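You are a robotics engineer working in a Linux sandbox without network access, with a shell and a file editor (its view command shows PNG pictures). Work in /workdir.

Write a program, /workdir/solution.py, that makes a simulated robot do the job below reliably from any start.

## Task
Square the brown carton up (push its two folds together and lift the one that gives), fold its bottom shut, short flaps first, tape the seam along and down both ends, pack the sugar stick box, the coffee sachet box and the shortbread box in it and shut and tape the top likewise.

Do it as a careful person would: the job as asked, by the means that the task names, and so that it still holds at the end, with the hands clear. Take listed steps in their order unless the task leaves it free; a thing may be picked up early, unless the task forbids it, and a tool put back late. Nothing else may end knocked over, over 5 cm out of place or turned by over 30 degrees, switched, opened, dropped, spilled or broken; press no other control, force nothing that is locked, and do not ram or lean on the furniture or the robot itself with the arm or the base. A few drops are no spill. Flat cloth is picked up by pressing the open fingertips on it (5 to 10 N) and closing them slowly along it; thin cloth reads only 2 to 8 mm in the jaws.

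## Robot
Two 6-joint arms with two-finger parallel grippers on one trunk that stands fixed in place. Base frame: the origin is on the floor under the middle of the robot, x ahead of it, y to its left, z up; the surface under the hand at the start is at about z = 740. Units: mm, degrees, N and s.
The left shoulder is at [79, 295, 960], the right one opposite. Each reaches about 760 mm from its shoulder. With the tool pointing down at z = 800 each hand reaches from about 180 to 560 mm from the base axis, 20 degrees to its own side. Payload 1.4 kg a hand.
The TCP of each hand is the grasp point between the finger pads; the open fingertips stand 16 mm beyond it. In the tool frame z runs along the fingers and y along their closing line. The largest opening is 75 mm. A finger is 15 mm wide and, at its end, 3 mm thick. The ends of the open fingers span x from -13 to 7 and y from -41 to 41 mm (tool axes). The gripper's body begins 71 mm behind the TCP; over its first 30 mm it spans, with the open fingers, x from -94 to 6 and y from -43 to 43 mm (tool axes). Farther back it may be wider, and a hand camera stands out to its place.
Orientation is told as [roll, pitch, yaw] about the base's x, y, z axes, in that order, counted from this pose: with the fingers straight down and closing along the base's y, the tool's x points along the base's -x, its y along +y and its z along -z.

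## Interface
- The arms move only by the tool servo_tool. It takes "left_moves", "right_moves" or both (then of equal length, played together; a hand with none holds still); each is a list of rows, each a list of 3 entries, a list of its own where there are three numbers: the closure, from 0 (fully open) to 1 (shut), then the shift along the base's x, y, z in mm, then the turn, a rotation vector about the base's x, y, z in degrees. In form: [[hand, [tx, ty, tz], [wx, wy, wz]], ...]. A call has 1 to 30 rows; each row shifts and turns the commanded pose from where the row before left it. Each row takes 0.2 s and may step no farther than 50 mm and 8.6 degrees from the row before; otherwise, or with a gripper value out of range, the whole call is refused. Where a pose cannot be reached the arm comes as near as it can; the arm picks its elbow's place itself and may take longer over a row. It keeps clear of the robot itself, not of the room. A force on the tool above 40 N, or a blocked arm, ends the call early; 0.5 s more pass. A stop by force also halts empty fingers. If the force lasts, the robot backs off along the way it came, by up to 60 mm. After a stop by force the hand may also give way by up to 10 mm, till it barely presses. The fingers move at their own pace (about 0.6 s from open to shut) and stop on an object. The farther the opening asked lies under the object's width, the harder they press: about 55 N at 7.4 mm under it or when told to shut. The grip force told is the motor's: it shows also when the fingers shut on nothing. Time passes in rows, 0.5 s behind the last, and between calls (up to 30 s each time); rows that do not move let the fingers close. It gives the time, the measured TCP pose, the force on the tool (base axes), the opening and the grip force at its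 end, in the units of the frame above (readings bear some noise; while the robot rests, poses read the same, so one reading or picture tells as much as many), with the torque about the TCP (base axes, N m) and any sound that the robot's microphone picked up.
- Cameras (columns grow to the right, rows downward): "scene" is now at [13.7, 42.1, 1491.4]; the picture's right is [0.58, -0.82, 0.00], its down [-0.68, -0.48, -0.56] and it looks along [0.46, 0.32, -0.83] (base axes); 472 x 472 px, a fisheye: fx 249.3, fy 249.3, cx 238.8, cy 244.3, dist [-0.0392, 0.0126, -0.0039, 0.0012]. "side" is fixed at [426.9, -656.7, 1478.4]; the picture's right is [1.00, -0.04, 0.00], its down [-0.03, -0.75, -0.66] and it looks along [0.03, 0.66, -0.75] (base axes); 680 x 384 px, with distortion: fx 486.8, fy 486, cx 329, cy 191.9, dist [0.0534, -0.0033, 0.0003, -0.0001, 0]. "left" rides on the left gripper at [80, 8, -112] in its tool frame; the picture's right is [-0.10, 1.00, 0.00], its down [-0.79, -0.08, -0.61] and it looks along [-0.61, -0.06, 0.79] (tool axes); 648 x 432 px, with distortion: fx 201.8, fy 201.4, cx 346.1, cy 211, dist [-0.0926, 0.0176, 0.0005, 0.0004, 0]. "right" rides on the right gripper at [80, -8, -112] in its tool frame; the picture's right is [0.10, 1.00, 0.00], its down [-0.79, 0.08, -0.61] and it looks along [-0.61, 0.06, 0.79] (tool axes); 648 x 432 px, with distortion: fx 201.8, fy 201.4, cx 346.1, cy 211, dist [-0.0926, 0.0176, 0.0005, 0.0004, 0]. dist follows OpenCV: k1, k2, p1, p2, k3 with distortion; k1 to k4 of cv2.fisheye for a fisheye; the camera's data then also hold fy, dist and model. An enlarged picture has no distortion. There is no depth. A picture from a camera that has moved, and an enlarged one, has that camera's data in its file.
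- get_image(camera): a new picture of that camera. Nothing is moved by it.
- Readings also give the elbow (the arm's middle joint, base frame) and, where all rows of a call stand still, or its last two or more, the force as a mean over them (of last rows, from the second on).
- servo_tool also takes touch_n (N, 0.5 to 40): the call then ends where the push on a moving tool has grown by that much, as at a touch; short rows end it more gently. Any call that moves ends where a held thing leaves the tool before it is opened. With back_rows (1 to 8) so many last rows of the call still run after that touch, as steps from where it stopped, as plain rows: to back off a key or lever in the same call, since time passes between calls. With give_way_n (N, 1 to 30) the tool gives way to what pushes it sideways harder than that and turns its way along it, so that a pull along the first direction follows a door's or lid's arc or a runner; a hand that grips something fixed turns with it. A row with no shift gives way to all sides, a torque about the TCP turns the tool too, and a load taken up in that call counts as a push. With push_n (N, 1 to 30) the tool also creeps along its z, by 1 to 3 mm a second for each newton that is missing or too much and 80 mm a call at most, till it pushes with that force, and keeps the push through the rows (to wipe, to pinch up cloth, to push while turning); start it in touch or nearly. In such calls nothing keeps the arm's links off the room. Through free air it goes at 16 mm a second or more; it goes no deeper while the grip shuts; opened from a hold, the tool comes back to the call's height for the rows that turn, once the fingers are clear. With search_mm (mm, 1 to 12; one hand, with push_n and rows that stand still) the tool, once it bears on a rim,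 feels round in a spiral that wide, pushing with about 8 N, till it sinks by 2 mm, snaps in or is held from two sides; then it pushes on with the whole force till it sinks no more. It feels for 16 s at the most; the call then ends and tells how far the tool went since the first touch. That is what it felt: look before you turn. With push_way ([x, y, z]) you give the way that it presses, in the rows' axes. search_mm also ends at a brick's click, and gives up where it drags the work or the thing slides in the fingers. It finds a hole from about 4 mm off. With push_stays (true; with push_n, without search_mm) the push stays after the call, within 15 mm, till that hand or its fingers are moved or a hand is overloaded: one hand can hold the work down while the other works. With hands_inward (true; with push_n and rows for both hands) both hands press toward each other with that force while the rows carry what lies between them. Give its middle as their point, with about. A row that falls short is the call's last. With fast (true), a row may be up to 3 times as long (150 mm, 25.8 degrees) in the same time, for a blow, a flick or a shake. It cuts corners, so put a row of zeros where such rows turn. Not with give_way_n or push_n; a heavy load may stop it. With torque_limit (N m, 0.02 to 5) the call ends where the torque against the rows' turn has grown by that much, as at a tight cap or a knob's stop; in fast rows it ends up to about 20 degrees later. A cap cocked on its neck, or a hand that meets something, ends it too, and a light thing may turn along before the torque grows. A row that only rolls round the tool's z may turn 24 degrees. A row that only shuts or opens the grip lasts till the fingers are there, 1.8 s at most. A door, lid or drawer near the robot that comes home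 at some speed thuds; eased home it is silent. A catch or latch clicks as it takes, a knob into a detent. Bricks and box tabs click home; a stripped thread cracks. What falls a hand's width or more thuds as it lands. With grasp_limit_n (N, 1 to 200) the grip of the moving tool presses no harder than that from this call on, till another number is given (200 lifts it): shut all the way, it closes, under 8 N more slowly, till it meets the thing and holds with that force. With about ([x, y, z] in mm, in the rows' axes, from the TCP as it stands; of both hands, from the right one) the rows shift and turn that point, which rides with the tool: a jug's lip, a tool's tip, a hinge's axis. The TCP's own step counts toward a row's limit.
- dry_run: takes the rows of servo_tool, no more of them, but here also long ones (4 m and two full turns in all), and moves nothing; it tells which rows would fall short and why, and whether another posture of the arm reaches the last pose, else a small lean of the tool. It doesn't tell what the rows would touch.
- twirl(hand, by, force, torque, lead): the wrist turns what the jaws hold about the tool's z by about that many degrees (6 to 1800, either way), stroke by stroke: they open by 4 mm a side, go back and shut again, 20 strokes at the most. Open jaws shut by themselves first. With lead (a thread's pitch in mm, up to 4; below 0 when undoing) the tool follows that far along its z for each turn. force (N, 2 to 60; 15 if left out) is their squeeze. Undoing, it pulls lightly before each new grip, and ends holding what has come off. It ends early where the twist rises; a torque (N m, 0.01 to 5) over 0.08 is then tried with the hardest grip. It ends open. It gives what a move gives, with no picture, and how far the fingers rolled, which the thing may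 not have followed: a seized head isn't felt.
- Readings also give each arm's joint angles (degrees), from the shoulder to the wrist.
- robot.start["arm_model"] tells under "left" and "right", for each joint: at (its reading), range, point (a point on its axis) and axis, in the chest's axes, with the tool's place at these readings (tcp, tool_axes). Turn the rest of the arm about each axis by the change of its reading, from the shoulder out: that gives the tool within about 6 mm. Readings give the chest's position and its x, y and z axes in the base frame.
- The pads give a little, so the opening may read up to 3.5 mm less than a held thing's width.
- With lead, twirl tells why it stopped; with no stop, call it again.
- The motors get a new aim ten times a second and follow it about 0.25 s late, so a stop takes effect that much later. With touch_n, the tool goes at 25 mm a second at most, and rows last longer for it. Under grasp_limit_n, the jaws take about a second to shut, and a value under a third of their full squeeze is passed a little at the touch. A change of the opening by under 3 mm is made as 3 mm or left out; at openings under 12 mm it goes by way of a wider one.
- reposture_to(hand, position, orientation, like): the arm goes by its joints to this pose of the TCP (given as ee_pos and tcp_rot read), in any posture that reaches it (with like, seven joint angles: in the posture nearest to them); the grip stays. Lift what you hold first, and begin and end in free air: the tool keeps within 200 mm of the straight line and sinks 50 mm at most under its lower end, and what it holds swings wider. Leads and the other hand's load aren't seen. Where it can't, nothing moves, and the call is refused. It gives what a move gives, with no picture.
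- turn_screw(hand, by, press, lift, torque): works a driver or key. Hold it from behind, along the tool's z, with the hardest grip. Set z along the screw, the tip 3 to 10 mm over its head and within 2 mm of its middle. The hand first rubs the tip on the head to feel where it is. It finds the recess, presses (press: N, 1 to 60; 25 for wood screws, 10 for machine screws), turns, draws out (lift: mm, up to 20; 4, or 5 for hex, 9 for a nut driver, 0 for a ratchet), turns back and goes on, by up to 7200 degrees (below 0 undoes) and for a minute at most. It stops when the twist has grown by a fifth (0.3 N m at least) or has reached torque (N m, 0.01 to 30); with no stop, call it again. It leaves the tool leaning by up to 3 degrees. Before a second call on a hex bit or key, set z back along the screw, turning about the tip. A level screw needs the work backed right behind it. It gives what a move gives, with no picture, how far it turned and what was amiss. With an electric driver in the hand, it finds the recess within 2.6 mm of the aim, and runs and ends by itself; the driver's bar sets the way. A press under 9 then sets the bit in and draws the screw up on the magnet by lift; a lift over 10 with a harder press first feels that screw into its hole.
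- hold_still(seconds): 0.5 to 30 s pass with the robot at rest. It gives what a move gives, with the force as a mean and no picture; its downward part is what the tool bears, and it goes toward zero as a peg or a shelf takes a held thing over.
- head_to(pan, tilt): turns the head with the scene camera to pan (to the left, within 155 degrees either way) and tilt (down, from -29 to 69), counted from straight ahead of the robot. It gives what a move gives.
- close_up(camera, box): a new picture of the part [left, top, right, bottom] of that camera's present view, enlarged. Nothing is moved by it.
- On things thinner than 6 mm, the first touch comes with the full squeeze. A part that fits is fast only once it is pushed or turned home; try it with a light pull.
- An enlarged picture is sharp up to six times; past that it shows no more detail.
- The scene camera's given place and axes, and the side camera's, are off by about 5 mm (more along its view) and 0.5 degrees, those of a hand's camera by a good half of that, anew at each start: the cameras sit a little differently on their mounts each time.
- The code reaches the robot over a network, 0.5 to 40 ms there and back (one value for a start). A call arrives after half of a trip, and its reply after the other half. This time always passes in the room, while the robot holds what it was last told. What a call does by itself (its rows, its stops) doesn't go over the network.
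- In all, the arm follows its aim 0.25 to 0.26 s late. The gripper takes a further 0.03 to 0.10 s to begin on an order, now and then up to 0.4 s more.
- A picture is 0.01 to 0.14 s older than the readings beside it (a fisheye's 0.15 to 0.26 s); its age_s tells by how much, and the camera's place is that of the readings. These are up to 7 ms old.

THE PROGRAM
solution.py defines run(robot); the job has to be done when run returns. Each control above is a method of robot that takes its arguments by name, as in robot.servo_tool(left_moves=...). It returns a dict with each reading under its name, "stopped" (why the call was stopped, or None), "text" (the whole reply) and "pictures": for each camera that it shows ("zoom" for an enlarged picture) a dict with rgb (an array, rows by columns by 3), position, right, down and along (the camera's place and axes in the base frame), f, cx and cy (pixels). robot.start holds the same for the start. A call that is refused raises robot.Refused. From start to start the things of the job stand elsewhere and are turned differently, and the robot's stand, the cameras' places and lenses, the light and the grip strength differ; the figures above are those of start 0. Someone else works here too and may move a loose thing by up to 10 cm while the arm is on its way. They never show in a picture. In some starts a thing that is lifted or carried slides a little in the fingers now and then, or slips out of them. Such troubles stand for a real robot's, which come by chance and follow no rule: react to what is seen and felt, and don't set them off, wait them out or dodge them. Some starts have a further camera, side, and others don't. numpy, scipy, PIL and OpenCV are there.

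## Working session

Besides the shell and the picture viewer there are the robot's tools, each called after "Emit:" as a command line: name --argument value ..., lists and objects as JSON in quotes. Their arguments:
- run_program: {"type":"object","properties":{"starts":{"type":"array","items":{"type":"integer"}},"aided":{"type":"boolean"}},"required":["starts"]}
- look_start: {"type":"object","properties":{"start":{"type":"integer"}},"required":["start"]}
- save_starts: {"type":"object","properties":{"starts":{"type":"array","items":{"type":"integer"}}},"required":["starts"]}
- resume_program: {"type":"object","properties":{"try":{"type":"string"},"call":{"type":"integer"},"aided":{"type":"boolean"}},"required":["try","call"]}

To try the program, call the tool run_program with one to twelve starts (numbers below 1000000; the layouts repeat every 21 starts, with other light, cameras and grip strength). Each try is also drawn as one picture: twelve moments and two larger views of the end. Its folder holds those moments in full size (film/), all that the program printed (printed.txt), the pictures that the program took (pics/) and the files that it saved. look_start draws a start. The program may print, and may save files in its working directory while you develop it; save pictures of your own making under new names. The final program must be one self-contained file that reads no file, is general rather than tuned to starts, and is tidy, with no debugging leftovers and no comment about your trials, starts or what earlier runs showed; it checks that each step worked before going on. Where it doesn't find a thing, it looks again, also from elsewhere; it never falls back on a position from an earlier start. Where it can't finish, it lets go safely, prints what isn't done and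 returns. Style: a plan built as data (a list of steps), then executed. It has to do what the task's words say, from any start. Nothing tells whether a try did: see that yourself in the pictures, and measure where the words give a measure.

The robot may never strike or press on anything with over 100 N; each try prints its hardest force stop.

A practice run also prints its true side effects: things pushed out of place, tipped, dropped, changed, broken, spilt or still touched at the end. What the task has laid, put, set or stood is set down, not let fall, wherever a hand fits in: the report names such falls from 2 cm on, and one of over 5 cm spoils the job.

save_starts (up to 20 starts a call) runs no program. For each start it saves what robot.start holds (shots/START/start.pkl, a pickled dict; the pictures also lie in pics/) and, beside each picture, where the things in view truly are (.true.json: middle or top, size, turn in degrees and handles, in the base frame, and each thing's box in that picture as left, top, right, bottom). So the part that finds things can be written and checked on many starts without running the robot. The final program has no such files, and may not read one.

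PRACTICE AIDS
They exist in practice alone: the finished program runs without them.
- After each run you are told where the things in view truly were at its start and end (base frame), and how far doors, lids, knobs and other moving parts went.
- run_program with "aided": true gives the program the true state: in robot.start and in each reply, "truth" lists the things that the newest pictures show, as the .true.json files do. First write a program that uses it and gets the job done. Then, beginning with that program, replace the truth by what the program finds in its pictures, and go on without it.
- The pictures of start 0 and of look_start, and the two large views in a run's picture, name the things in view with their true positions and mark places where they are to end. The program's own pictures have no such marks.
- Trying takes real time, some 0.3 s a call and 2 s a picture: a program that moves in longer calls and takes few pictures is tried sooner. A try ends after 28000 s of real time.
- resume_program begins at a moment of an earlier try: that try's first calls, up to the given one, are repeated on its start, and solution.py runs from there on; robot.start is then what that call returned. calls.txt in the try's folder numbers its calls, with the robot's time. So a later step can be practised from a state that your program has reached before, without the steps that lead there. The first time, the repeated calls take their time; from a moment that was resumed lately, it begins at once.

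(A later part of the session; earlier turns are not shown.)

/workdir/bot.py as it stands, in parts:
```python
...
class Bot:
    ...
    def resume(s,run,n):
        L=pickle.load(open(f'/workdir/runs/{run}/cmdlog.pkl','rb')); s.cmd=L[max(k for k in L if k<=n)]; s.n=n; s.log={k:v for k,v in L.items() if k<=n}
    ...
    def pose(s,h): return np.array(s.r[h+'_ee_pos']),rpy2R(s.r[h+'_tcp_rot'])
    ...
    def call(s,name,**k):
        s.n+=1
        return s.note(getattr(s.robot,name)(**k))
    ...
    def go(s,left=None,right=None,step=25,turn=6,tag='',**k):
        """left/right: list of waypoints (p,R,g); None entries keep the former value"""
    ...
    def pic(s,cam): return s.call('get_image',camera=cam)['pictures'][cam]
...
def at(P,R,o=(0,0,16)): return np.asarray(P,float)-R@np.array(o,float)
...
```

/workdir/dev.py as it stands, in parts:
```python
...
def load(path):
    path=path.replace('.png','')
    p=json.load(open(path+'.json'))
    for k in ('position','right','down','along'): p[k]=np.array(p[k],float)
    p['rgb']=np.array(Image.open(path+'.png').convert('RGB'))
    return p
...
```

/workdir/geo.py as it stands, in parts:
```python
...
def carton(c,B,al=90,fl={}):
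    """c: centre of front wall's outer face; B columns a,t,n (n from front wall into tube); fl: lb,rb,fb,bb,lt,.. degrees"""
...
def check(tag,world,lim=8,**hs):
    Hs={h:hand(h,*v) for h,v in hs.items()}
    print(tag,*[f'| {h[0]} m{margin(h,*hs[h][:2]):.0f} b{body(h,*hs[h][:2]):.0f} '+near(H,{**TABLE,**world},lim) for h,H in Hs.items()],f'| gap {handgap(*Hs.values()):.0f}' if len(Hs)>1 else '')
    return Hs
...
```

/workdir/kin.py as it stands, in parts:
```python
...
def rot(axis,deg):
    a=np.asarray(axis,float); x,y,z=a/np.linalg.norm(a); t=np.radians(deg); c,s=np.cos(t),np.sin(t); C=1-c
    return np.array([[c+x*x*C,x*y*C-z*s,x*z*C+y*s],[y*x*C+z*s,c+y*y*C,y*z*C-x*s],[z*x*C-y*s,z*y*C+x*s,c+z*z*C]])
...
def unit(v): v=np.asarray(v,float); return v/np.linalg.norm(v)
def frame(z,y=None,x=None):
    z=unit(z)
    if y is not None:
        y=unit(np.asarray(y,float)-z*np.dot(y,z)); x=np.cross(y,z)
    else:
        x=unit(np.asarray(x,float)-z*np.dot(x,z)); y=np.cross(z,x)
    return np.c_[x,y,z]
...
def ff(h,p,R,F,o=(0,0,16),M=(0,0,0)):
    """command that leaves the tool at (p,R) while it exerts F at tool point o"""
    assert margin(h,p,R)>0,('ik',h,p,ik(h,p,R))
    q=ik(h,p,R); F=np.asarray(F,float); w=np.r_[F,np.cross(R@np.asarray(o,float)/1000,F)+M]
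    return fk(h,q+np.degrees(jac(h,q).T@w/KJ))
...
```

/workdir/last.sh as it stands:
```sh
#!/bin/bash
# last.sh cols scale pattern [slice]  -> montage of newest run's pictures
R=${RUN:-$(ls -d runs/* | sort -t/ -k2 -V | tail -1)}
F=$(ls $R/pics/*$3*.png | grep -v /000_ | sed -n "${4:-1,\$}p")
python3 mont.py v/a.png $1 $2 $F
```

View /workdir/start0/pics/000_side.png

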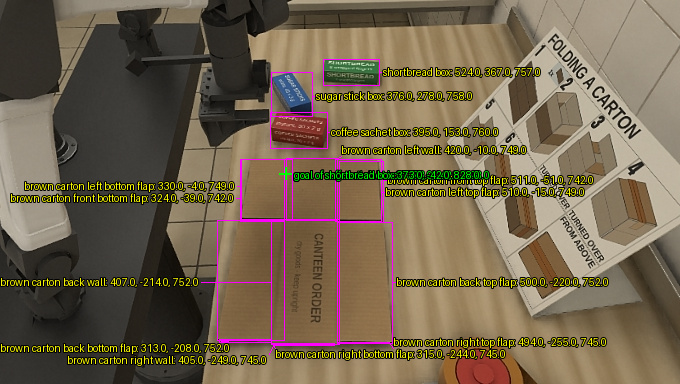

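```bash
cd /workdir; ls runs; ls v; cat solution.py; cat runs/026_start1/printed.txt | cut -c1-260; cat runs/026_start1/calls.txt | head -40; ls runs/026_start1
```

```text
003_start0
004_start2
004_start5
005_start0
006_start1
007_start1
008_start1
009_start1
010_start1
011_start1
012_start1
013_start1
014_start1
015_start1
016_start11
017_start11
018_start11
019_start11
020_start11
021_start11
022_start1
023_start1
024_start1
025_start1
026_start1
027_start1
028_start1
029_start1
030_start1
a.png
b.png
erect025.py
fitbody.py
rows.pkl
t1.py
import sys,warnings; sys.path.insert(0,'/workdir'); warnings.simplefilter('ignore')
from bot import *
import io,contextlib
def run(robot):
    b=Bot(robot); b.resume('013_start1',44); b.show=lambda *a: None
    c=np.array([472,-50,740.]); y=np.radians(-87); a=np.array([np.cos(y),np.sin(y),0]); t=np.cross(Z,a)
    RR=rot(t,-40)@rot(a,15)@frame(-Z,y=-a); RL=rot(a,55)@rot(t,35)@frame(-Z,y=-a)@rot(Z,85); print(RL[:,2],RR[:,2])
    Hh=c+a*170-t*51+Z*101
    def P(f,r=68): x=np.radians(f); return at(Hh+r*(-t*np.cos(x)+Z*np.sin(x)),RL,(0,0,12))
    def st(tag): T=b.T['back bottom flap']; print(tag,'flap',T['now'],T['n']==b.n,'al',b.T['back wall']['now'],b.T['brown carton']['centre'],b.T['brown carton']['tilt'],'eL',b.pose('right')[0]-b.cmd['right'][0])
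    b.go(left=(b.cmd['left'][0]+[0,10,170],)); b.go(right=[(b.cmd['right'][0]+[0,0,40],),(P(-15,115)+Z*100,RL),(P(-15,115),)],left=[(at(c+a*60-t*10+Z*160,RR),RR),(at(c+a*60-t*10+Z*105,RR),)],step=30); st('start')
    b.go(right=(P(-15),)); st('under'); b.pic('side')
    for goal,wait in ((30,0),(60,0),(90,0),(90,20),(120,0)):
        b.go(right=[(P(f),) for f in np.linspace(-10,goal-5,12)],step=15); st(f'goal {goal}')
        if wait: b.call('hold_still',seconds=wait); st('held')
        if goal==90: b.pic('side')
        b.go(right=[(P(f),) for f in np.linspace(goal-5,-15,12)],step=15); st('  released')
        b.call('hold_still',seconds=5); st('  5 s later')
#14 t=21.5  l p[459.4  64.8 755.1] e[ 6.2 -2.1 17. ] er[-1.6 -0.5  0.6] F[2.3 1.1 4.7] w0.0 | r p[ 493.  -348.7  790.8] e[  3.1 -20.4   3.3] er[-3.8 -1.1 -0.7] F[-10.3  -3.7   1.2] w0.0 
     al 7.1 7.1 [473.0, -63.0, 747.0] -85.0 3
#15 t=25.2  r p[ 482.7 -193.1  924.3] e[  2.7 -13.6   7.8] er[-2.4 -1.1  0.1] F[-16.4  -7.4  -2.3] w0.0 
     al 88.5 88.5 [474.0, -65.0, 743.0] -85.0 1
#16 t=28.6  l p[465.8  77.9 809.8] e[ 3.5  2.  -0. ] er[0.5 0.1 0.9] F[1.4 2.4 2.5] w0.0 
     al 98.8 98.8 [471.0, -54.0, 774.0] -83.0 15
!! margin  right -11.9 7 8 [ 22.9  69.   15.3  99.9 101.7  19.4]
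#18 t=30.2  r p[ 480.7 -171.8  917.9] e[  3.  -27.3  15.3] er[ 5.  -1.1  0.3] F[-2.1 -2.8  1. ] w0.0  right hand out of reach, approached as far as the arm can: row 5 (row 5: joint 4 at its end (1 is at the shoulder); short by 6.0 mm and 2.0 degrees)
     al 106.3 106.3 [471.0, -54.0, 774.0] -83.0 16
!! margin  right -12.8 0 10 [ 22.3  68.5  15.2 100.8 103.3  18.8]
#19 t=32.7  r p[ 483.  -237.4  916.6] e[  0.3 -21.7   4.6] er[ 4.7  0.7 -0.2] F[4.6 0.3 1.4] w0.0 
     al 82.6 82.6 [474.0, -54.0, 777.0] -82.0 14
     al 82.5 82.5 [474.0, -54.0, 777.0] -82.0 14
!! margin  right -11.9 6 34 [ 22.9  69.   15.3  99.9 101.7  19.4]
#22 t=43.1  r p[ 754.6  -10.3 1032.5] e[  2.6 -26.7   9.6] er[-0.4 -3.3  4.7] F[11.9  2.9 -0.7] w0.0 
     al 95.3 95.3 [631.0, 33.0, 807.0] -64.0 32
!! margin  right -9.5 30 37 [ 21.8  65.1  21.5  97.5 102.5  18.2]
#24 t=51.8  r p[ 481.6 -237.2  916.6] e[ -1.1 -21.5   4.6] er[ 5.5  0.8 -0.2] F[5.1 0.8 0.3] w0.0 
     al 40.7 40.7 [616.0, 3.0, 778.0] -72.0 18
     al 40.7 40.7 [616.0, 3.0, 778.0] -72.0 18
!! margin  right -5.1 4 37 [21.  61.7 28.1 93.1 99.1 17.3]
#27 t=63.0  r p[ 743.6   -3.2 1045.6] e[  1.7 -24.    1.7] er[-1.  -2.4  5.3] F[ 4.5  1.9 -1.1] w0.0 
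     al 38.7 38.7 [615.0, 1.0, 778.0] -73.0 18
!! margin  right -5.7 34 39 [ 20.3  61.   28.5  93.7 100.5  16.6]
#30 t=71.9  r p[ 481.6 -238.8  919.9] e[ -1.1 -23.1   7.9] er[5.6 0.8 0.1] F[-2.3  0.9 -0.9] w0.0 
     al 38.7 38.7 [615.0, 1.0, 778.0] -73.0 18
     al 38.7 38.7 [615.0, 1.0, 778.0] -73.0 18
1 1.2 s head_to
2 1.3 s get_image
3 4.4 s servo_tool
4 5.8 s servo_tool
5 7.1 s servo_tool
6 9.1 s servo_tool
7 10.8 s servo_tool
8 12.5 s servo_tool
9 13.9 s servo_tool
10 15.2 s servo_tool
11 16.6 s servo_tool
12 17.9 s servo_tool
13 19.2 s servo_tool
14 21.5 s servo_tool
15 25.2 s servo_tool
16 28.6 s servo_tool
17 28.6 s get_image
18 30.2 s servo_tool
19 32.7 s servo_tool
20 35.3 s hold_still
21 41.8 s servo_tool
22 43.1 s servo_tool
23 49.9 s servo_tool
24 51.8 s servo_tool
25 54.4 s hold_still
26 61.0 s servo_tool
27 63.0 s servo_tool
28 63.0 s get_image
29 69.5 s servo_tool
30 71.9 s servo_tool
31 74.4 s hold_still
calls.txt
cmdlog.pkl
film
film.png
pics
printed.txt
raw.pkl
solution.py
```

```bash
cd /workdir; cat runs/026_start1/solution.py; cat runs/025_start1/printed.txt | cut -c1-330 | tail -24; cat lib0.py dev.py mont.py; python3 - <<'E'
import json
d=json.load(open('shots/1/pics/000_side.true.json')) if __import__('os').path.exists('shots/1/pics/000_side.true.json') else json.load(open('shots/1/pics/000_scene.true.json'))
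for t in (d if isinstance(d,list) else d.get('things',d)): print(t)
E
```

```text
import sys,warnings; sys.path.insert(0,'/workdir'); warnings.simplefilter('ignore')
from bot import *
def run(robot):
    b=Bot(robot); b.resume('025_start1',13)
    c=np.array([472,-63,740.]); y=np.radians(-86); a=np.array([np.cos(y),np.sin(y),0]); t=np.cross(Z,a)
    RL=rot(t,-32)@frame(-Z,y=-a); RR=rot(t,-4)@frame(-Z,y=-a)
    oL=(0,-3,16); oR=(0,5,4)
    def P(al,s=170,h=None):
        x=np.radians(al); return (c+a*120+Z*3.5 if h is None else h)+s*(a*np.cos(x)+Z*np.sin(x))
    def st():
        T=b.T['brown carton']; print('     al',b.T['right wall']['now'],b.T['left wall']['now'],T['centre'],T['yaw'],T['tilt'])
    Lf=c-a*120; pl=at(Lf+Z*3.2,RL,oL)
    b.go(left=ff('left',pl,RL,-Z*6+a*3),right=ff('right',at(P(13)+Z*3,RR,oR),RR,-a*5,oR),step=15); st()
    b.go(right=[ff('right',at(P(x)+Z*2,RR,oR),RR,unit(Lf-P(x))*np.interp(x,[13,60,90],[5,4,2]),oR) for x in range(20,91,5)],step=15); st()
    RL2=rot(t,-80)@frame(-Z,y=-a)
    b.go(left=[(at(Lf+Z*10-a*3,RL,oL),RL),(at(Lf+Z*70-a*3,RL,oL),),(at(Lf+Z*70-a*3,RL2,oL),RL2)],step=15); st(); b.pic('side')
    def both(al,push):
        x=np.radians(al); h=Lf+a*240+Z*3.5-a*66/np.tan(x); R=rot(t,-4-max(0,al-90)*.5)@frame(-Z,y=-a)
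        return ff('right',at(P(al,h=h)+a*2,R,oR),R,(-a*np.sin(x)+Z*np.cos(x)-Z*.5)*push,oR)
    for goal in (110,125,140):
        b.go(right=[both(x,2) for x in np.linspace(90,goal,8)],step=15); st()
        if goal==140: b.pic('side')
        b.go(right=[both(x,0) for x in np.linspace(goal,75,10)],step=15); st()
        b.call('hold_still',seconds=2); st()
   truth [471.0, -66.0, 742.0] -88.0 0  bW=178.0 lW=2.0 rW=2.0
#6 t=9.1  l p[461.3  64.4 753.2] e[ 19.1 -17.2  44.8] er[-6.6 -2.6  0.7] F[ 3.7 -0.7 13.1] w0.0 
   truth [471.0, -66.0, 742.0] -88.0 0  bW=178.0 lW=2.0 rW=2.0
#7 t=10.8 f5 dz0 l p[460.5  63.3 753.5] e[ 23.3 -14.1  45.6] er[-6.3 -2.7  0.9] F[ 2.4  3.  14.7] w0.0 | r p[ 482.5 -354.5  757.5] e[  3.  -24.1   0.7] er[-3.5 -0.6 -1.1] F[ 3.4 -5.8  0.2] w0.0 
   truth [470.0, -66.0, 742.0] -87.0 0  bW=178.0 lW=2.0 rW=2.0
      tilt L -0.1989515332148594 R 0.5985933795723822 dR [ 0.2  1.2 -0.8] dL [ 1.1 -0.8  0.3]
#8 t=12.5 f12 dz10 l p[459.9  62.1 753.9] e[22.4  4.7 37.7] er[-3.1 -2.   2.2] F[-2.   7.6 13.6] w0.0 | r p[ 484.4 -351.4  763.1] e[  8.7 -54.4  -3.5] er[-9.2 -2.1 -1.4] F[ -0.1 -11.8  -0.6] w0.0 
   truth [471.0, -65.0, 744.0] -87.0 1  bW=178.0 lW=2.0 rW=2.0
      tilt L -0.49999682688980013 R 0.5944824131372505 dR [-2.9  3.2  4.8] dL [ 2.2 -1.5  0.7]
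#9 t=13.9 f16 dz12 l p[459.7  61.4 754.6] e[22.5 15.3 33.4] er[-1.  -1.3  3.1] F[ 1.9 10.  13.3] w0.0 | r p[ 486.3 -349.7  766. ] e[ 13.6 -71.6  -3.3] er[-12.6  -3.1  -1.4] F[  1.5 -14.5  -1.1] w0.0 
   truth [472.0, -65.0, 744.0] -86.0 1  bW=178.0 lW=2.0 rW=2.0
      tilt L -0.5023447713492623 R 0.4938724363961803 dR [-4.5  5.2  7.7] dL [ 2.9 -1.7  1.4]
#10 t=15.2 f20 dz14 l p[459.4  61.  754.8] e[22.9 26.1 28.2] er[ 0.9 -1.1  3.7] F[-1.  12.3 13.4] w0.0 | r p[ 487.2 -347.6  770.6] e[ 18.  -88.2  -2.1] er[-15.6  -4.1  -1.4] F[  0.  -16.4   0.3] w0.0 
   truth [472.0, -65.0, 745.0] -86.0 1  bW=176.8 lW=3.2 rW=3.2
      tilt L -0.6023424867056683 R 0.6936848303527945 dR [-6.6  6.2 12.3] dL [ 3.3 -2.   1.6]
#11 t=16.6 f24 dz16 l p[458.6  60.7 755.1] e[23.1 36.8 23. ] er[ 3.1 -0.6  4.3] F[-1.9 15.1 11.7] w0.0 | r p[ 487.9 -345.2  772.2] e[  22.6 -104.2   -4.6] er[-18.5  -5.2  -1.2] F[  1.  -20.4  -0.5] w0.0 
   truth [472.0, -64.0, 742.0] -86.0 0  bW=173.0 lW=7.0 rW=7.0
      tilt L -0.4020793672313273 R 0.8954198781660851 dR [-9.   6.9 13.9] dL [ 3.6 -2.8  1.9]
#12 t=17.9 f28 dz18 l p[458.2  60.4 755.5] e[24.1 47.4 17.6] er[ 5.3 -0.4  5.2] F[ 2.4 17.3 11.7] w0.0 | r p[ 488.6 -342.8  775.5] e[  27.7 -119.9   -5.9] er[-21.6  -6.4  -1.3] F[  3.6 -23.5   1.3] w0.0 
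   truth [472.0, -63.0, 742.0] -86.0 0  bW=171.8 lW=8.2 rW=8.2
      tilt L -0.30417660557532505 R 0.9947028344806772 dR [-11.3   7.7  17.2] dL [ 3.9 -3.2  2.3]
#13 t=19.2 f28 dz30 l p[458.1  60.5 755.4] e[24.  47.5 17.5] er[ 5.3 -0.4  5.2] F[ 1.6 17.3 12.7] w0.0 | r p[ 488.4 -340.6  788.9] e[  27.1 -117.7   -4.7] er[-21.2  -6.5  -1.3] F[  3.4 -23.1   1.7] w0.0 
   truth [472.0, -63.0, 742.0] -86.0 0  bW=167.2 lW=12.8 rW=12.8
      tilt L -0.30417660557532505 R 1.3943182793754774 dR [-13.5   7.6  30.6] dL [ 3.8 -3.3  2.2]
import numpy as np, json, pickle, time, cv2
from scipy.spatial.transform import Rotation as Rot
def project(p, P):
    P=np.atleast_2d(np.asarray(P,float))-p['position']
    x,y,z=P@p['right'],P@p['down'],P@p['along']
    d=p.get('dist')
    if p.get('model')=='fisheye':
        r=np.hypot(x,y); th=np.arctan2(r,z); t2=th*th
        s=th*(1+d[0]*t2+d[1]*t2**2+d[2]*t2**3+d[3]*t2**4)/np.maximum(r,1e-9)
        u,v=x*s,y*s
    else:
        u,v=x/z,y/z
        if d is not None:
            r2=u*u+v*v; k=1+d[0]*r2+d[1]*r2**2+d[4]*r2**3
            u,v=u*k+2*d[2]*u*v+d[3]*(r2+2*u*u), v*k+d[2]*(r2+2*v*v)+2*d[3]*u*v
    return np.c_[p['cx']+p['f']*u,p['cy']+p.get('fy',p['f'])*v]
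def zoom_at(robot,cam,pic,P,half):
    u,v=project(pic,P)[0]
    h,w=pic['rgb'].shape[:2]
    hx=half*w/h
    return robot.close_up(camera=cam,box=[int(max(0,u-hx)),int(max(0,v-half)),int(min(w,u+hx)),int(min(h,v+half))])
import json, numpy as np, cv2
from PIL import Image
from lib0 import project
def load(path):
    path=path.replace('.png','')
    p=json.load(open(path+'.json'))
    for k in ('position','right','down','along'): p[k]=np.array(p[k],float)
    p['rgb']=np.array(Image.open(path+'.png').convert('RGB'))
    return p
def ortho(p,o,u,v,ur,vr,res=0.5):
    us=np.arange(ur[0],ur[1],res); vs=np.arange(vr[1],vr[0],-res)
    U,V=np.meshgrid(us,vs)
    P=np.asarray(o,float)+U[...,None]*np.asarray(u,float)+V[...,None]*np.asarray(v,float)
    q=project(p,P.reshape(-1,3)).astype(np.float32).reshape(*U.shape,2)
    return cv2.remap(p['rgb'],q[...,0],q[...,1],cv2.INTER_CUBIC)
def grid(im,ur,vr,res,step=20):
    im=im.copy(); ov=im.copy()
    for a in range(int(np.ceil(ur[0]/step))*step,int(ur[1]),step):
        x=int((a-ur[0])/res); cv2.line(ov,(x,0),(x,im.shape[0]),(0,255,255),1); cv2.putText(im,str(a),(x+1,10),0,0.33,(0,0,255));cv2.putText(ov,str(a),(x+1,10),0,0.33,(0,0,255))
    for a in range(int(np.ceil(vr[0]/step))*step,int(vr[1]),step):
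        y=int((vr[1]-a)/res); cv2.line(ov,(0,y),(im.shape[1],y),(0,255,255),1); cv2.putText(im,str(a),(1,y-1),0,0.33,(0,0,255));cv2.putText(ov,str(a),(1,y-1),0,0.33,(0,0,255))
    return cv2.addWeighted(im,0.7,ov,0.3,0)
import sys
from PIL import Image, ImageDraw
def mont(files,out,cols=3,scale=1.0,labels=None):
    ims=[Image.open(f).convert('RGB') for f in files]
    w=int(max(i.width for i in ims)*scale);h=int(max(i.height for i in ims)*scale)
    rows=(len(ims)+cols-1)//cols
    M=Image.new('RGB',(w*cols,h*rows))
    for k,i in enumerate(ims):
        i=i.resize((int(i.width*scale),int(i.height*scale)),Image.LANCZOS)
        d=ImageDraw.Draw(i); d.text((3,3),labels[k] if labels else '/'.join(files[k].split('/')[-3:]),fill=(255,255,0))
        M.paste(i,((k%cols)*w,(k//cols)*h))
    M.save(out)
if __name__=='__main__':
    mont(sys.argv[4:],sys.argv[1],int(sys.argv[2]),float(sys.argv[3]))
{'name': 'brown carton', 'centre': [471.0, -60.0, 742.0], 'size': [240.0, 101.0, 4.0], 'yaw': -88.0, 'tilt': 0, 'foot_top_z': [740.0, 743.0]}
{'name': 'sugar stick box', 'centre': [330.0, 179.0, 758.0], 'size': [125.0, 52.0, 36.0], 'yaw': 31.0, 'tilt': 0, 'foot_top_z': [740.0, 776.0], 'box': [208, 78, 274, 132]}
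{'name': 'brown carton inside', 'top': [427.0, -62.0, 828.0], 'size': [228.0, 158.0], 'yaw': -88.0}
{'name': 'coffee sachet box', 'centre': [462.0, 197.0, 760.0], 'size': [115.0, 54.0, 40.0], 'yaw': -97.0, 'tilt': 0, 'foot_top_z': [740.0, 780.0], 'box': [288, 63, 318, 116]}
{'name': 'shortbread box', 'centre': [582.0, 190.0, 757.0], 'size': [135.0, 50.0, 34.0], 'yaw': 12.0, 'tilt': 0, 'foot_top_z': [740.0, 774.0], 'box': [325, 63, 393, 107]}
{'name': 'brown carton left bottom flap', 'centre': [380.0, -29.0, 749.0], 'handles': [[346.0, -58.0, 750.0]], 'moves': 'turns', 'axis': [0.04, -1.0, 0.03], 'pivot': [423.0, -27.0, 749.0], 'now': 0.0, 'shut_open': [90.0, 0.0], 'box': [251, 147, 310, 224]}
{'name': 'brown carton front bottom flap', 'centre': [377.0, -64.0, 742.0], 'handles': [[341.0, -27.0, 742.0]], 'moves': 'turns', 'axis': [-0.04, 1.0, 0.0], 'pivot': [420.0, -62.0, 742.0], 'now': 0.0, 'shut_open': [90.0, 0.0], 'box': [249, 156, 308, 227]}
{'name': 'brown carton back bottom flap', 'centre': [384.0, -234.0, 752.0], 'handles': [[351.0, -274.0, 752.0]], 'moves': 'turns', 'axis': [0.04, -1.0, 0.0], 'pivot': [428.0, -232.0, 752.0], 'now': 0.0, 'shut_open': [90.0, 0.0], 'box': [261, 218, 340, 357]}
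{'name': 'brown carton left wall', 'centre': [470.0, -25.0, 749.0], 'moves': 'turns', 'axis': [-1.0, -0.04, 0.0], 'pivot': [473.0, -110.0, 750.0], 'now': 2.0, 'shut_open': [90.0, 0.0], 'box': [292, 138, 361, 215]}
{'name': 'brown carton right bottom flap', 'centre': [390.0, -269.0, 745.0], 'handles': [[354.0, -243.0, 744.0]], 'moves': 'turns', 'axis': [-0.04, 1.0, -0.03], 'pivot': [433.0, -267.0, 745.0], 'now': -0.0, 'shut_open': [90.0, 0.0], 'box': [288, 344, 340, 357]}
{'name': 'brown carton back wall', 'centre': [478.0, -230.0, 752.0], 'moves': 'turns', 'axis': [-1.0, -0.04, 0.0], 'pivot': [483.0, -350.0, 750.0], 'now': 178.0, 'shut_open': [90.0, 0.0], 'box': [308, 205, 404, 347]}
{'name': 'brown carton left top flap', 'centre': [559.0, -21.0, 749.0], 'handles': [[594.0, -20.0, 749.0]], 'moves': 'turns', 'axis': [-0.04, 1.0, -0.03], 'pivot': [516.0, -23.0, 749.0], 'now': 0.0, 'shut_open': [90.0, 0.0], 'box': [340, 131, 405, 205]}
{'name': 'brown carton right wall', 'centre': [480.0, -265.0, 745.0], 'moves': 'turns', 'axis': [-1.0, -0.04, 0.0], 'pivot': [476.0, -180.0, 743.0], 'now': 2.0, 'shut_open': [90.0, 0.0], 'box': [343, 333, 401, 347]}
{'name': 'brown carton front top flap', 'centre': [565.0, -56.0, 742.0], 'handles': [[600.0, -55.0, 742.0]], 'moves': 'turns', 'axis': [0.04, -1.0, 0.0], 'pivot': [522.0, -58.0, 742.0], 'now': 0.0, 'shut_open': [90.0, 0.0], 'box': [362, 133, 406, 207]}
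{'name': 'brown carton back top flap', 'centre': [572.0, -226.0, 752.0], 'handles': [[607.0, -225.0, 752.0]], 'moves': 'turns', 'axis': [-0.04, 1.0, 0.0], 'pivot': [529.0, -228.0, 752.0], 'now': 0.0, 'shut_open': [90.0, 0.0], 'box': [364, 198, 455, 330]}
{'name': 'brown carton right top flap', 'centre': [570.0, -261.0, 745.0], 'handles': [[604.0, -260.0, 745.0]], 'moves': 'turns', 'axis': [0.04, -1.0, 0.03], 'pivot': [526.0, -263.0, 745.0], 'now': -0.0, 'shut_open': [90.0, 0.0], 'box': [404, 318, 452, 331]}
```

```bash
cd /workdir; cat > solution.py <<'E'
import sys,warnings; sys.path.insert(0,'/workdir'); warnings.simplefilter('ignore')
from bot import *
def run(robot):
    b=Bot(robot); b.resume('025_start1',13); b.show=lambda *a: None
    c=np.array([472,-63,740.]); y=np.radians(-86); a=np.array([np.cos(y),np.sin(y),0]); t=np.cross(Z,a)
    RL=rot(t,-32)@frame(-Z,y=-a); RR=rot(t,-4)@frame(-Z,y=-a)
    oL=(0,-3,16); oR=(0,5,4)
    def P(al,s=170): x=np.radians(al); return c+a*120+Z*3.5+s*(a*np.cos(x)+Z*np.sin(x))
    def st(tag):
        T=b.T['brown carton']; print(b.n,tag,'al',b.T['right wall']['now'],T['centre'],T['yaw'],T['tilt'],'lb',b.T['left bottom flap']['now'],b.T['left bottom flap']['n']==b.n,'eL',b.pose('left')[0]-b.cmd['left'][0],'eR',b.pose('right')[0]-b.cmd['right'][0])
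    Lf=c-a*120; pl=at(Lf+Z*3.2,RL,oL)
    b.go(left=ff('left',pl,RL,-Z*6+a*3),right=ff('right',at(P(13)+Z*3,RR,oR),RR,-a*5,oR),step=15); st('13')
    b.go(right=[ff('right',at(P(x)+Z*2,RR,oR),RR,unit(Lf-P(x))*np.interp(x,[13,60,90],[5,4,2]),oR) for x in range(20,61,5)],step=15); st('60')
    b.go(right=[(at(P(x,173),RR,oR),RR) for x in range(55,14,-10)]+[(at(P(15,200),RR,oR),)],step=15); st('released')
    b.call('hold_still',seconds=3); st('3 s')
    al=b.T['right wall']['now']
    RF=rot(a,10)@rot(t,45)@frame(-Z,y=-a); oF=np.array([0,-37.5,16]); print(RF[:,2])
    def Q(al):
        x=np.radians(al); e=a*np.sin(x)-Z*np.cos(x); k=np.radians(min(al,45)); 
        return at(P(al,173)+e*3.5+18*(-a*np.cos(np.radians(max(al,45)))-Z*np.sin(np.radians(max(al,45)))),RF,oF)
    b.go(right=[(Q(al-4)+a*35+Z*10,RF,0),(Q(al-4),)],step=20); st('fork in'); b.pic('side')
    b.go(right=[ff('right',Q(x),RF,(-a*np.sin(np.radians(x))+Z*np.cos(np.radians(x)))*x/45,oF) for x in np.linspace(al,90,12)],step=15); st('fork 90')
    q=at(c+a*(123.5-53)+Z*177,RF,(0,37.5,16))
    b.go(right=[ff('right',q,RF,-a*2,oF),ff('right',q,RF,-a*3-Z*8,(0,37.5,16))],step=10); st('pressed'); b.pic('side')
    b.go(left=[(pl-a*15+Z*10,RL),(pl-a*50+Z*100,)],step=15); st('left off')
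    def L(f):
        T=b.T['brown carton']; y=np.radians(T['yaw']); a=np.array([np.cos(y),np.sin(y),0]); t=np.cross(Z,a); c=np.array([*T['centre'][:2],740.])
        x=np.radians(f); Q=c-a*120-t*47+Z*50+65*(-t*np.cos(x)+a*np.sin(x))+(-a*np.cos(x)-t*np.sin(x))*6
        R=rot(Z,np.interp(f,[0,30,60,90],[-50,-45,-35,-30]))@rot(a,np.interp(f,[0,30,60,90,120],[50,55,60,62,65]))@frame(-Z,y=-a)@rot(Z,80)
        return at(Q,R),R
    p,R=L(-20); b.go(left=[(p+Z*60,R),(p,R)],step=25); st('ready')
    lo=-20
    for goal,back in ((30,-10),(60,0),(95,10)):
        b.go(left=[L(f) for f in np.linspace(lo,goal,8)],step=12); st(f'fold {goal}')
        if goal>90: b.pic('side')
        b.go(left=[L(f) for f in np.linspace(goal,back,8)],step=12); st('  back'); lo=back
        b.call('hold_still',seconds=4); st('  4 s')
    b.go(left=[L(f) for f in np.linspace(lo,125,12)],step=12); st(f'fold 125')
    b.go(left=[L(f) for f in np.linspace(125,20,12)],step=12); st('  back')
    b.call('hold_still',seconds=4); st('  4 s')
E
python3 -c "
from kin import *
print(rot(Y,0)); a=-Y; t=X
print((rot(t,45)@frame(-Z,y=-a))[:,2],(rot(a,10)@frame(-Z,y=-a))[:,2])"
```

```text
[[1. 0. 0.]
 [0. 1. 0.]
 [0. 0. 1.]]
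[ 0.          0.70710678 -0.70710678] [ 0.17364818  0.         -0.98480775]
```

Emit:
run_program --starts '[]'

```text
refused: 1 to 12 whole numbers below 1000000
```

Emit:
resume_program --try "025_start1" --call 13 --aided true

```text
start 1: the program ran to its end; ended at 82 s after 24 calls; force stops 0; side effects: order carton right is still touched; picture: runs/031_start1/film.png
truly, at the start (base frame, mm): brown carton middle [471.0, -60.0, 742.0], turned -88.0 degrees; sugar stick box middle [330.0, 179.0, 758.0], turned 31.0 degrees; brown carton inside top [427.0, -62.0, 828.0], turned -88.0 degrees; coffee sachet box middle [462.0, 197.0, 760.0], turned -97.0 degrees; shortbread box middle [582.0, 190.0, 757.0], turned 12.0 degrees; brown carton left bottom flap middle [380.0, -29.0, 749.0], turned to 0.0 degrees (shut 90.0, open 0.0); brown carton front bottom flap middle [377.0, -64.0, 742.0], turned to 0.0 degrees (shut 90.0, open 0.0); brown carton back bottom flap middle [384.0, -234.0, 752.0], turned to 0.0 degrees (shut 90.0, open 0.0); brown carton left wall middle [470.0, -25.0, 749.0], turned to 2.0 degrees (shut 90.0, open 0.0); brown carton right bottom flap middle [390.0, -269.0, 745.0], turned to -0.0 degrees (shut 90.0, open 0.0); brown carton back wall middle [478.0, -230.0, 752.0], turned to 178.0 degrees (shut 90.0, open 0.0); brown carton left top flap middle [559.0, -21.0, 749.0], turned to 0.0 degrees (shut 90.0, open 0.0); brown carton right wall middle [480.0, -265.0, 745.0], turned to 2.0 degrees (shut 90.0, open 0.0); brown carton front top flap middle [565.0, -56.0, 742.0], turned to 0.0 degrees (shut 90.0, open 0.0); brown carton back top flap middle [572.0, -226.0, 752.0], turned to 0.0 degrees (shut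 90.0, open 0.0); brown carton right top flap middle [570.0, -261.0, 745.0], turned to -0.0 degrees (shut 90.0, open 0.0)
truly, at the end (base frame, mm): brown carton middle [450.0, 22.0, 782.0], turned -74.0 degrees; sugar stick box middle [330.0, 179.0, 758.0], turned 31.0 degrees; brown carton inside top [388.0, 14.0, 857.0], turned -74.0 degrees; coffee sachet box middle [500.0, 198.0, 760.0], turned -75.0 degrees; shortbread box middle [599.0, 196.0, 757.0], turned 15.0 degrees; brown carton left bottom flap middle [344.0, 41.0, 798.0], turned to -0.3 degrees (shut 90.0, open 0.0); brown carton right wall middle [495.0, -164.0, 843.0], turned to 26.6 degrees (shut 90.0, open 0.0); brown carton back wall middle [473.0, -119.0, 878.0], turned to 153.4 degrees (shut 90.0, open 0.0); brown carton front bottom flap middle [362.0, -6.0, 764.0], turned to 1.7 degrees (shut 90.0, open 0.0); brown carton right bottom flap middle [411.0, -190.0, 825.0], turned to -0.0 degrees (shut 90.0, open 0.0); brown carton back bottom flap middle [385.0, -146.0, 859.0], turned to 0.1 degrees (shut 90.0, open 0.0); brown carton left wall middle [428.0, 67.0, 817.0], turned to 26.6 degrees (shut 90.0, open 0.0); brown carton back top flap middle [561.0, -91.0, 897.0], turned to 0.1 degrees (shut 90.0, open 0.0); brown carton left top flap middle [512.0, 93.0, 835.0], turned to 0.2 degrees (shut 90.0, open 0.0); brown carton front top flap middle [538.0, 49.0, 801.0], turned to 0.5 degrees (shut 90.0, open 0.0); red tape gun middle [602.0, -469.0, 769.0], turned 18.0 degrees
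truly, parts that move: brown carton left bottom flap turns from 90 (shut) to 0 (open) degrees: 0 at the start, -0.3 to 0.3 on the way, -0.3 at the end; brown carton front bottom flap turns from 90 (shut) to 0 (open) degrees: 0 at the start, 0 to 1.7 on the way, 1.7 at the end; brown carton back bottom flap turns from 90 (shut) to 0 (open) degrees: 0 at the start, 0 to 0.1 on the way, 0.1 at the end; brown carton left wall turns from 90 (shut) to 0 (open) degrees: 2 at the start, 2 to 54.2 on the way, 26.6 at the end; brown carton right bottom flap turns from 90 (shut) to 0 (open) degrees: -0 at the start, -0 to -0 on the way, -0 at the end; brown carton back wall turns from 90 (shut) to 0 (open) degrees: 178 at the start, 125.8 to 178 on the way, 153.4 at the end; brown carton left top flap turns from 90 (shut) to 0 (open) degrees: 0 at the start, 0 to 0.2 on the way, 0.2 at the end; brown carton right wall turns from 90 (shut) to 0 (open) degrees: 2 at the start, 2 to 54.2 on the way, 26.6 at the end
reach, approached as far as the arm can: row 7 (row 7: the arm would meet the robot's body; short by 12.0 mm and 2.0 degrees)"]
25 fold 30 al 32.0 [428.0, 29.0, 780.0] -69.0 14 lb 0.1 True eL [0. 0. 0.] eR [ 3.4 -0.3 12.2]
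!! body  left -19
!!  None ["left hand out of reach, approached as far as the arm can: row 3 (row 3: the arm would meet the robot's body; short by 11.0 mm and 2.0 degrees)"]
26   back al 32.0 [428.0, 29.0, 780.0] -69.0 14 lb 0.1 True eL [0. 0. 0.] eR [ 3.3 -0.3 12. ]
27   4 s al 32.0 [428.0, 30.0, 779.0] -69.0 14 lb 0.1 True eL [ 0.  -0.1 -0.2] eR [ 2.8 -0.2 11.2]
!! body  left -19
!!  None ["left hand out of reach, approached as far as the arm can: row 1 (row 1: the arm would meet the robot's body; short by 8.0 mm and 1.0 degrees)"]
28 fold 60 al 32.0 [427.0, 30.0, 779.0] -69.0 14 lb 0.1 True eL [0. 0. 0.] eR [ 2.7 -0.2 11.1]
!! body  left -18
!!  None ["left hand out of reach, approached as far as the arm can: row 1 (row 1: the arm would meet the robot's body; short by 11.0 mm and 3.0 degrees)"]
29   back al 32.0 [427.0, 30.0, 779.0] -69.0 14 lb 0.1 True eL [0. 0. 0.] eR [ 2.6 -0.2 11. ]
30   4 s al 32.0 [427.0, 30.0, 779.0] -69.0 14 lb 0.1 True eL [ 0.  -0.1  0.1] eR [ 2.1  0.2 10.2]
!! body  left -17
!!  None ["left hand out of reach, approached as far as the arm can: row 1 (row 1: the arm would meet the robot's body; short by 8.0 mm and 1.0 degrees)"]
31 fold 95 al 32.0 [427.0, 30.0, 779.0] -69.0 14 lb 0.1 True eL [0. 0. 0.] eR [ 2.1  0.2 10.1]
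!! body  left -18
!!  None ["left hand out of reach, approached as far as the arm can: row 13 (row 13: the arm would meet the robot's body; short by 5.0 mm and 1.0 degrees)"]
33   back al 29.9 [433.0, 19.0, 779.0] -70.0 13 lb 0.3 True eL [0. 0. 0.] eR [ 7.1 -5.   6.2]
34   4 s al 29.9 [433.0, 20.0, 779.0] -70.0 13 lb 0.3 True eL [-0.1  0.1 -0.2] eR [ 6.8 -4.9  5.7]
!! body  left -16
!!  None ["left hand out of reach, approached as far as the arm can: row 6 (row 6: the arm would meet the robot's body; short by 9.0 mm and 2.0 degrees)"]
35 fold 125 al 29.8 [432.0, 20.0, 779.0] -70.0 13 lb 0.3 True eL [0. 0. 0.] eR [ 6.6 -4.6  5.7]
!! body  left -16
!!  None ["left hand out of reach, approached as far as the arm can: row 16 (row 16: the arm would meet the robot's body; short by 4.0 mm and 1.0 degrees)"]
36   back al 26.6 [450.0, 21.0, 782.0] -74.0 14 lb -0.3 True eL [0. 0. 0.] eR [ 6.5 -4.8  5.3]
37   4 s al 26.6 [450.0, 22.0, 782.0] -74.0 14 lb -0.3 True eL [ 0.   0.  -0.1] eR [ 6.1 -4.7  4.8]
```

```bash
cd /workdir; head -14 runs/031_start1/printed.txt | cut -c1-220; ./last.sh 3 0.7 side
```

```text
14 13 al 7.1 [473.0, -63.0, 747.0] -85.0 3 lb 0.0 True eL [ 6.2 -2.1 17. ] eR [  3.1 -20.4   3.3]
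15 60 al 43.5 [475.0, -63.0, 752.0] -85.0 5 lb 0.0 True eL [ 6.2 -2.1 17. ] eR [  8.1 -39.4   7.6]
16 released al 10.5 [473.0, -63.0, 742.0] -85.0 0 lb 0.0 True eL [ 6.2 -2.2 17. ] eR [ 1.5 -1.5  1.5]
17 3 s al 10.5 [473.0, -63.0, 742.0] -85.0 0 lb 0.0 True eL [ 6.2 -2.2 17. ] eR [ 2.  -1.5  1.6]
[ 0.1  0.7 -0.7]
18 fork in al 10.5 [473.0, -63.0, 742.0] -85.0 0 lb 0.0 True eL [ 6.2 -2.1 17. ] eR [-0.1 -1.9 -3.2]
20 fork 90 al 52.9 [477.0, -59.0, 780.0] -83.0 18 lb 0.0 True eL [ 6.2 -2.  16.9] eR [ 13.5 -22.7   4.4]
21 pressed al 54.2 [483.0, -60.0, 773.0] -80.0 14 lb 0.0 True eL [ 6.3 -1.9 16.8] eR [ 22.8 -18.7  54.2]
23 left off al 48.5 [484.0, 17.0, 799.0] -80.0 14 lb 0.0 True eL [ -1.2  22.3 -22.3] eR [ 7.5 -5.7 17.9]
24 ready al 32.0 [428.0, 29.0, 780.0] -69.0 14 lb 0.1 True eL [ 2.2 -0.1  0. ] eR [ 3.6 -0.4 12.5]
!! body  left -19
!!  None ["left hand out of reach, approached as far as the arm can: row 7 (row 7: the arm would meet the robot's body; short by 12.0 mm and 2.0 degrees)"]
25 fold 30 al 32.0 [428.0, 29.0, 780.0] -69.0 14 lb 0.1 True eL [0. 0. 0.] eR [ 3.4 -0.3 12.2]
!! body  left -19
```

View /workdir/v/a.png

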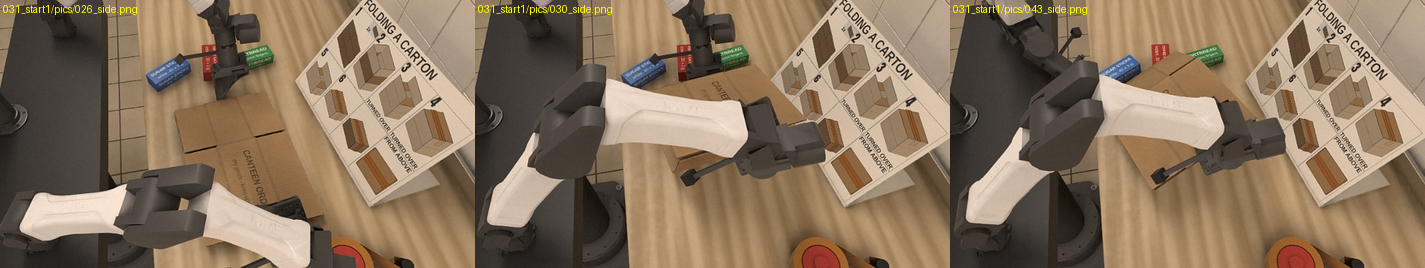

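```bash
cd /workdir
cat > solution.py <<'E'
import sys,warnings; sys.path.insert(0,'/workdir'); warnings.simplefilter('ignore')
from bot import *
def run(robot):
    b=Bot(robot); b.resume('026_start1',15); b.show=lambda *a: None
    c=np.array([474,-65,740.]); y=np.radians(-85); a=np.array([np.cos(y),np.sin(y),0]); t=np.cross(Z,a)
    RL=rot(t,-32)@frame(-Z,y=-a)
    oL=(0,-3,16); oR=np.array([0,6,-2.])
    def st(tag):
        T=b.T['brown carton']; print(b.n,tag,'al',b.T['right wall']['now'],T['centre'],T['yaw'],T['tilt'],'lb',b.T['left bottom flap']['now'],b.T['left bottom flap']['n']==b.n,'eL',b.pose('left')[0]-b.cmd['left'][0],'eR',b.pose('right')[0]-b.cmd['right'][0])
        return T['tilt']<4 and b.T['right wall']['now']>75
    Lf=c-a*120; pl=at(Lf+Z*3.2,RL,oL); C=c+a*123.5+Z*175
    W=[]
    for k in np.linspace(.1,1,10):
        R=rot(a,15*k)@rot(t,-4-41*k)@frame(-Z,y=-a); o=np.array([0,5,4])*(1-k)+oR*k
        W.append(ff('right',at(C,R,o),R,-a*2.5-Z*(2+6*k*k),o))
    b.go(right=W,step=10); ok=st('pressed'); b.pic('side')
    if not ok: return
    b.go(left=[(pl-a*15+Z*10,RL),(pl-a*50+Z*100,)],step=15)
    if not st('left off'): return
    def L(f):
        T=b.T['brown carton']; y=np.radians(T['yaw']); a=np.array([np.cos(y),np.sin(y),0]); t=np.cross(Z,a); c=np.array([*T['centre'][:2],740.])
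        x=np.radians(f); Q=c-a*120-t*47+Z*50+65*(-t*np.cos(x)+a*np.sin(x))+(-a*np.cos(x)-t*np.sin(x))*6
        R=rot(Z,np.interp(f,[-20,0,30,60,90],[-55,-50,-45,-35,-30]))@rot(a,np.interp(f,[0,30,60,90,120],[50,55,60,62,65]))@frame(-Z,y=-a)@rot(Z,80)
        return at(Q,R),R
    p,R=L(-20); b.go(left=[(p+Z*60,R),(p,R)],step=25); st('ready')
    lo=-20
    for goal,back in ((30,-10),(60,0),(95,10)):
        b.go(left=[L(f) for f in np.linspace(lo,goal,8)],step=12)
        if not st(f'fold {goal}'): return
        if goal>90: b.pic('side')
        b.go(left=[L(f) for f in np.linspace(goal,back,8)],step=12); st('  back'); lo=back
        b.call('hold_still',seconds=4); st('  4 s')
    b.go(left=[L(f) for f in np.linspace(lo,125,12)],step=12); st(f'fold 125')
    b.go(left=[L(f) for f in np.linspace(125,20,12)],step=12); st('  back')
    b.call('hold_still',seconds=4); st('  4 s')
E
python3 - <<'E'
from geo import *; from bot import at
c=np.array([474,-65,740.]); y=np.radians(-85); a=np.array([np.cos(y),np.sin(y),0]); t=np.cross(Z,a); B=np.c_[a,t,Z]; C=c+a*123.5+Z*175
for k in (.1,.5,1):
    R=rot(a,15*k)@rot(t,-4-41*k)@frame(-Z,y=-a); o=np.array([0,5,4])*(1-k)+np.array([0,6,-2.])*k
    check(k,carton(c,B,90),right=(at(C,R,o),R,0))
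RR=R;pr=at(C,R,o)
for f in (-20,0,30,60,90,125):
    x=np.radians(f); Q=c-a*120-t*47+Z*50+65*(-t*np.cos(x)+a*np.sin(x))+(-a*np.cos(x)-t*np.sin(x))*6
    R=rot(Z,np.interp(f,[-20,0,30,60,90],[-55,-50,-45,-35,-30]))@rot(a,np.interp(f,[0,30,60,90,120],[50,55,60,62,65]))@frame(-Z,y=-a)@rot(Z,80)
    check(f,carton(c,B,90,{'lb':f}),left=(at(Q,R),R,0),right=(pr,RR,0))
E
```

```text
0.1 | r m2 b268 f+tip/rW:0 f+tip/bW:2 f-tip/rW:5 
0.5 | r m6 b252 f+tip/bW:1 f+tip/rW:1 f+/bW:4 f-tip/rW:6 
1 | r m0 b224 f+/bW:1 f+tip/rW:1 f+tip/bW:3 f+/rW:4 f-/bW:6 f-tip/rW:6 f-/rW:7 
-20 | l m16 b48 f-tip/lb:-2 f+tip/lb:-1 f+/lb:1 f-/lb:1 | r m0 b224 f+/bW:1 f+tip/rW:1 f+tip/bW:3 f+/rW:4 f-/bW:6 f-tip/rW:6 f-/rW:7 | gap 191
0 | l m20 b40 f+tip/lb:-2 f-tip/lb:-2 f+/lb:0 f-/lb:4 | r m0 b224 f+/bW:1 f+tip/rW:1 f+tip/bW:3 f+/rW:4 f-/bW:6 f-tip/rW:6 f-/rW:7 | gap 169
30 | l m26 b29 f+tip/lb:-2 f-tip/lb:0 | r m0 b224 f+/bW:1 f+tip/rW:1 f+tip/bW:3 f+/rW:4 f-/bW:6 f-tip/rW:6 f-/rW:7 | gap 147
60 | l m34 b30 f+tip/lb:1 f-tip/lb:2 | r m0 b224 f+/bW:1 f+tip/rW:1 f+tip/bW:3 f+/rW:4 f-/bW:6 f-tip/rW:6 f-/rW:7 | gap 119
90 | l m37 b41 f+tip/lb:-2 f-tip/lb:0 | r m0 b224 f+/bW:1 f+tip/rW:1 f+tip/bW:3 f+/rW:4 f-/bW:6 f-tip/rW:6 f-/rW:7 | gap 99
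125 | l m31 b55 f+tip/lb:-1 f-tip/lb:-1 f+/lb:4 f-/lb:6 | r m0 b224 f+/bW:1 f+tip/rW:1 f+tip/bW:3 f+/rW:4 f-/bW:6 f-tip/rW:6 f-/rW:7 | gap 106
```

```bash
cd /workdir; sed -i 's/rot(a,15\*k)/rot(a,33*k**.7)/' solution.py; python3 - <<'E'
from geo import *; from bot import at
c=np.array([474,-65,740.]); y=np.radians(-85); a=np.array([np.cos(y),np.sin(y),0]); t=np.cross(Z,a); B=np.c_[a,t,Z]; C=c+a*123.5+Z*175
for k in (.1,.5,1):
    R=rot(a,33*k**.7)@rot(t,-4-41*k)@frame(-Z,y=-a); o=np.array([0,5,4])*(1-k)+np.array([0,6,-2.])*k
    check(k,carton(c,B,90),right=(at(C,R,o),R,0))
E
```

```text
0.1 | r m13 b256 f+tip/rW:0 f+tip/bW:3 f-tip/rW:5 
0.5 | r m29 b221 f+tip/bW:1 f+tip/rW:1 f+/bW:3 f-tip/rW:5 f+/rW:6 f-/bW:7 
1 | r m28 b193 f+/bW:1 f+/rW:2 f+tip/rW:2 f+tip/bW:3 f-/bW:4 f-/rW:4 f-tip/rW:5 cam/bb:7 
```

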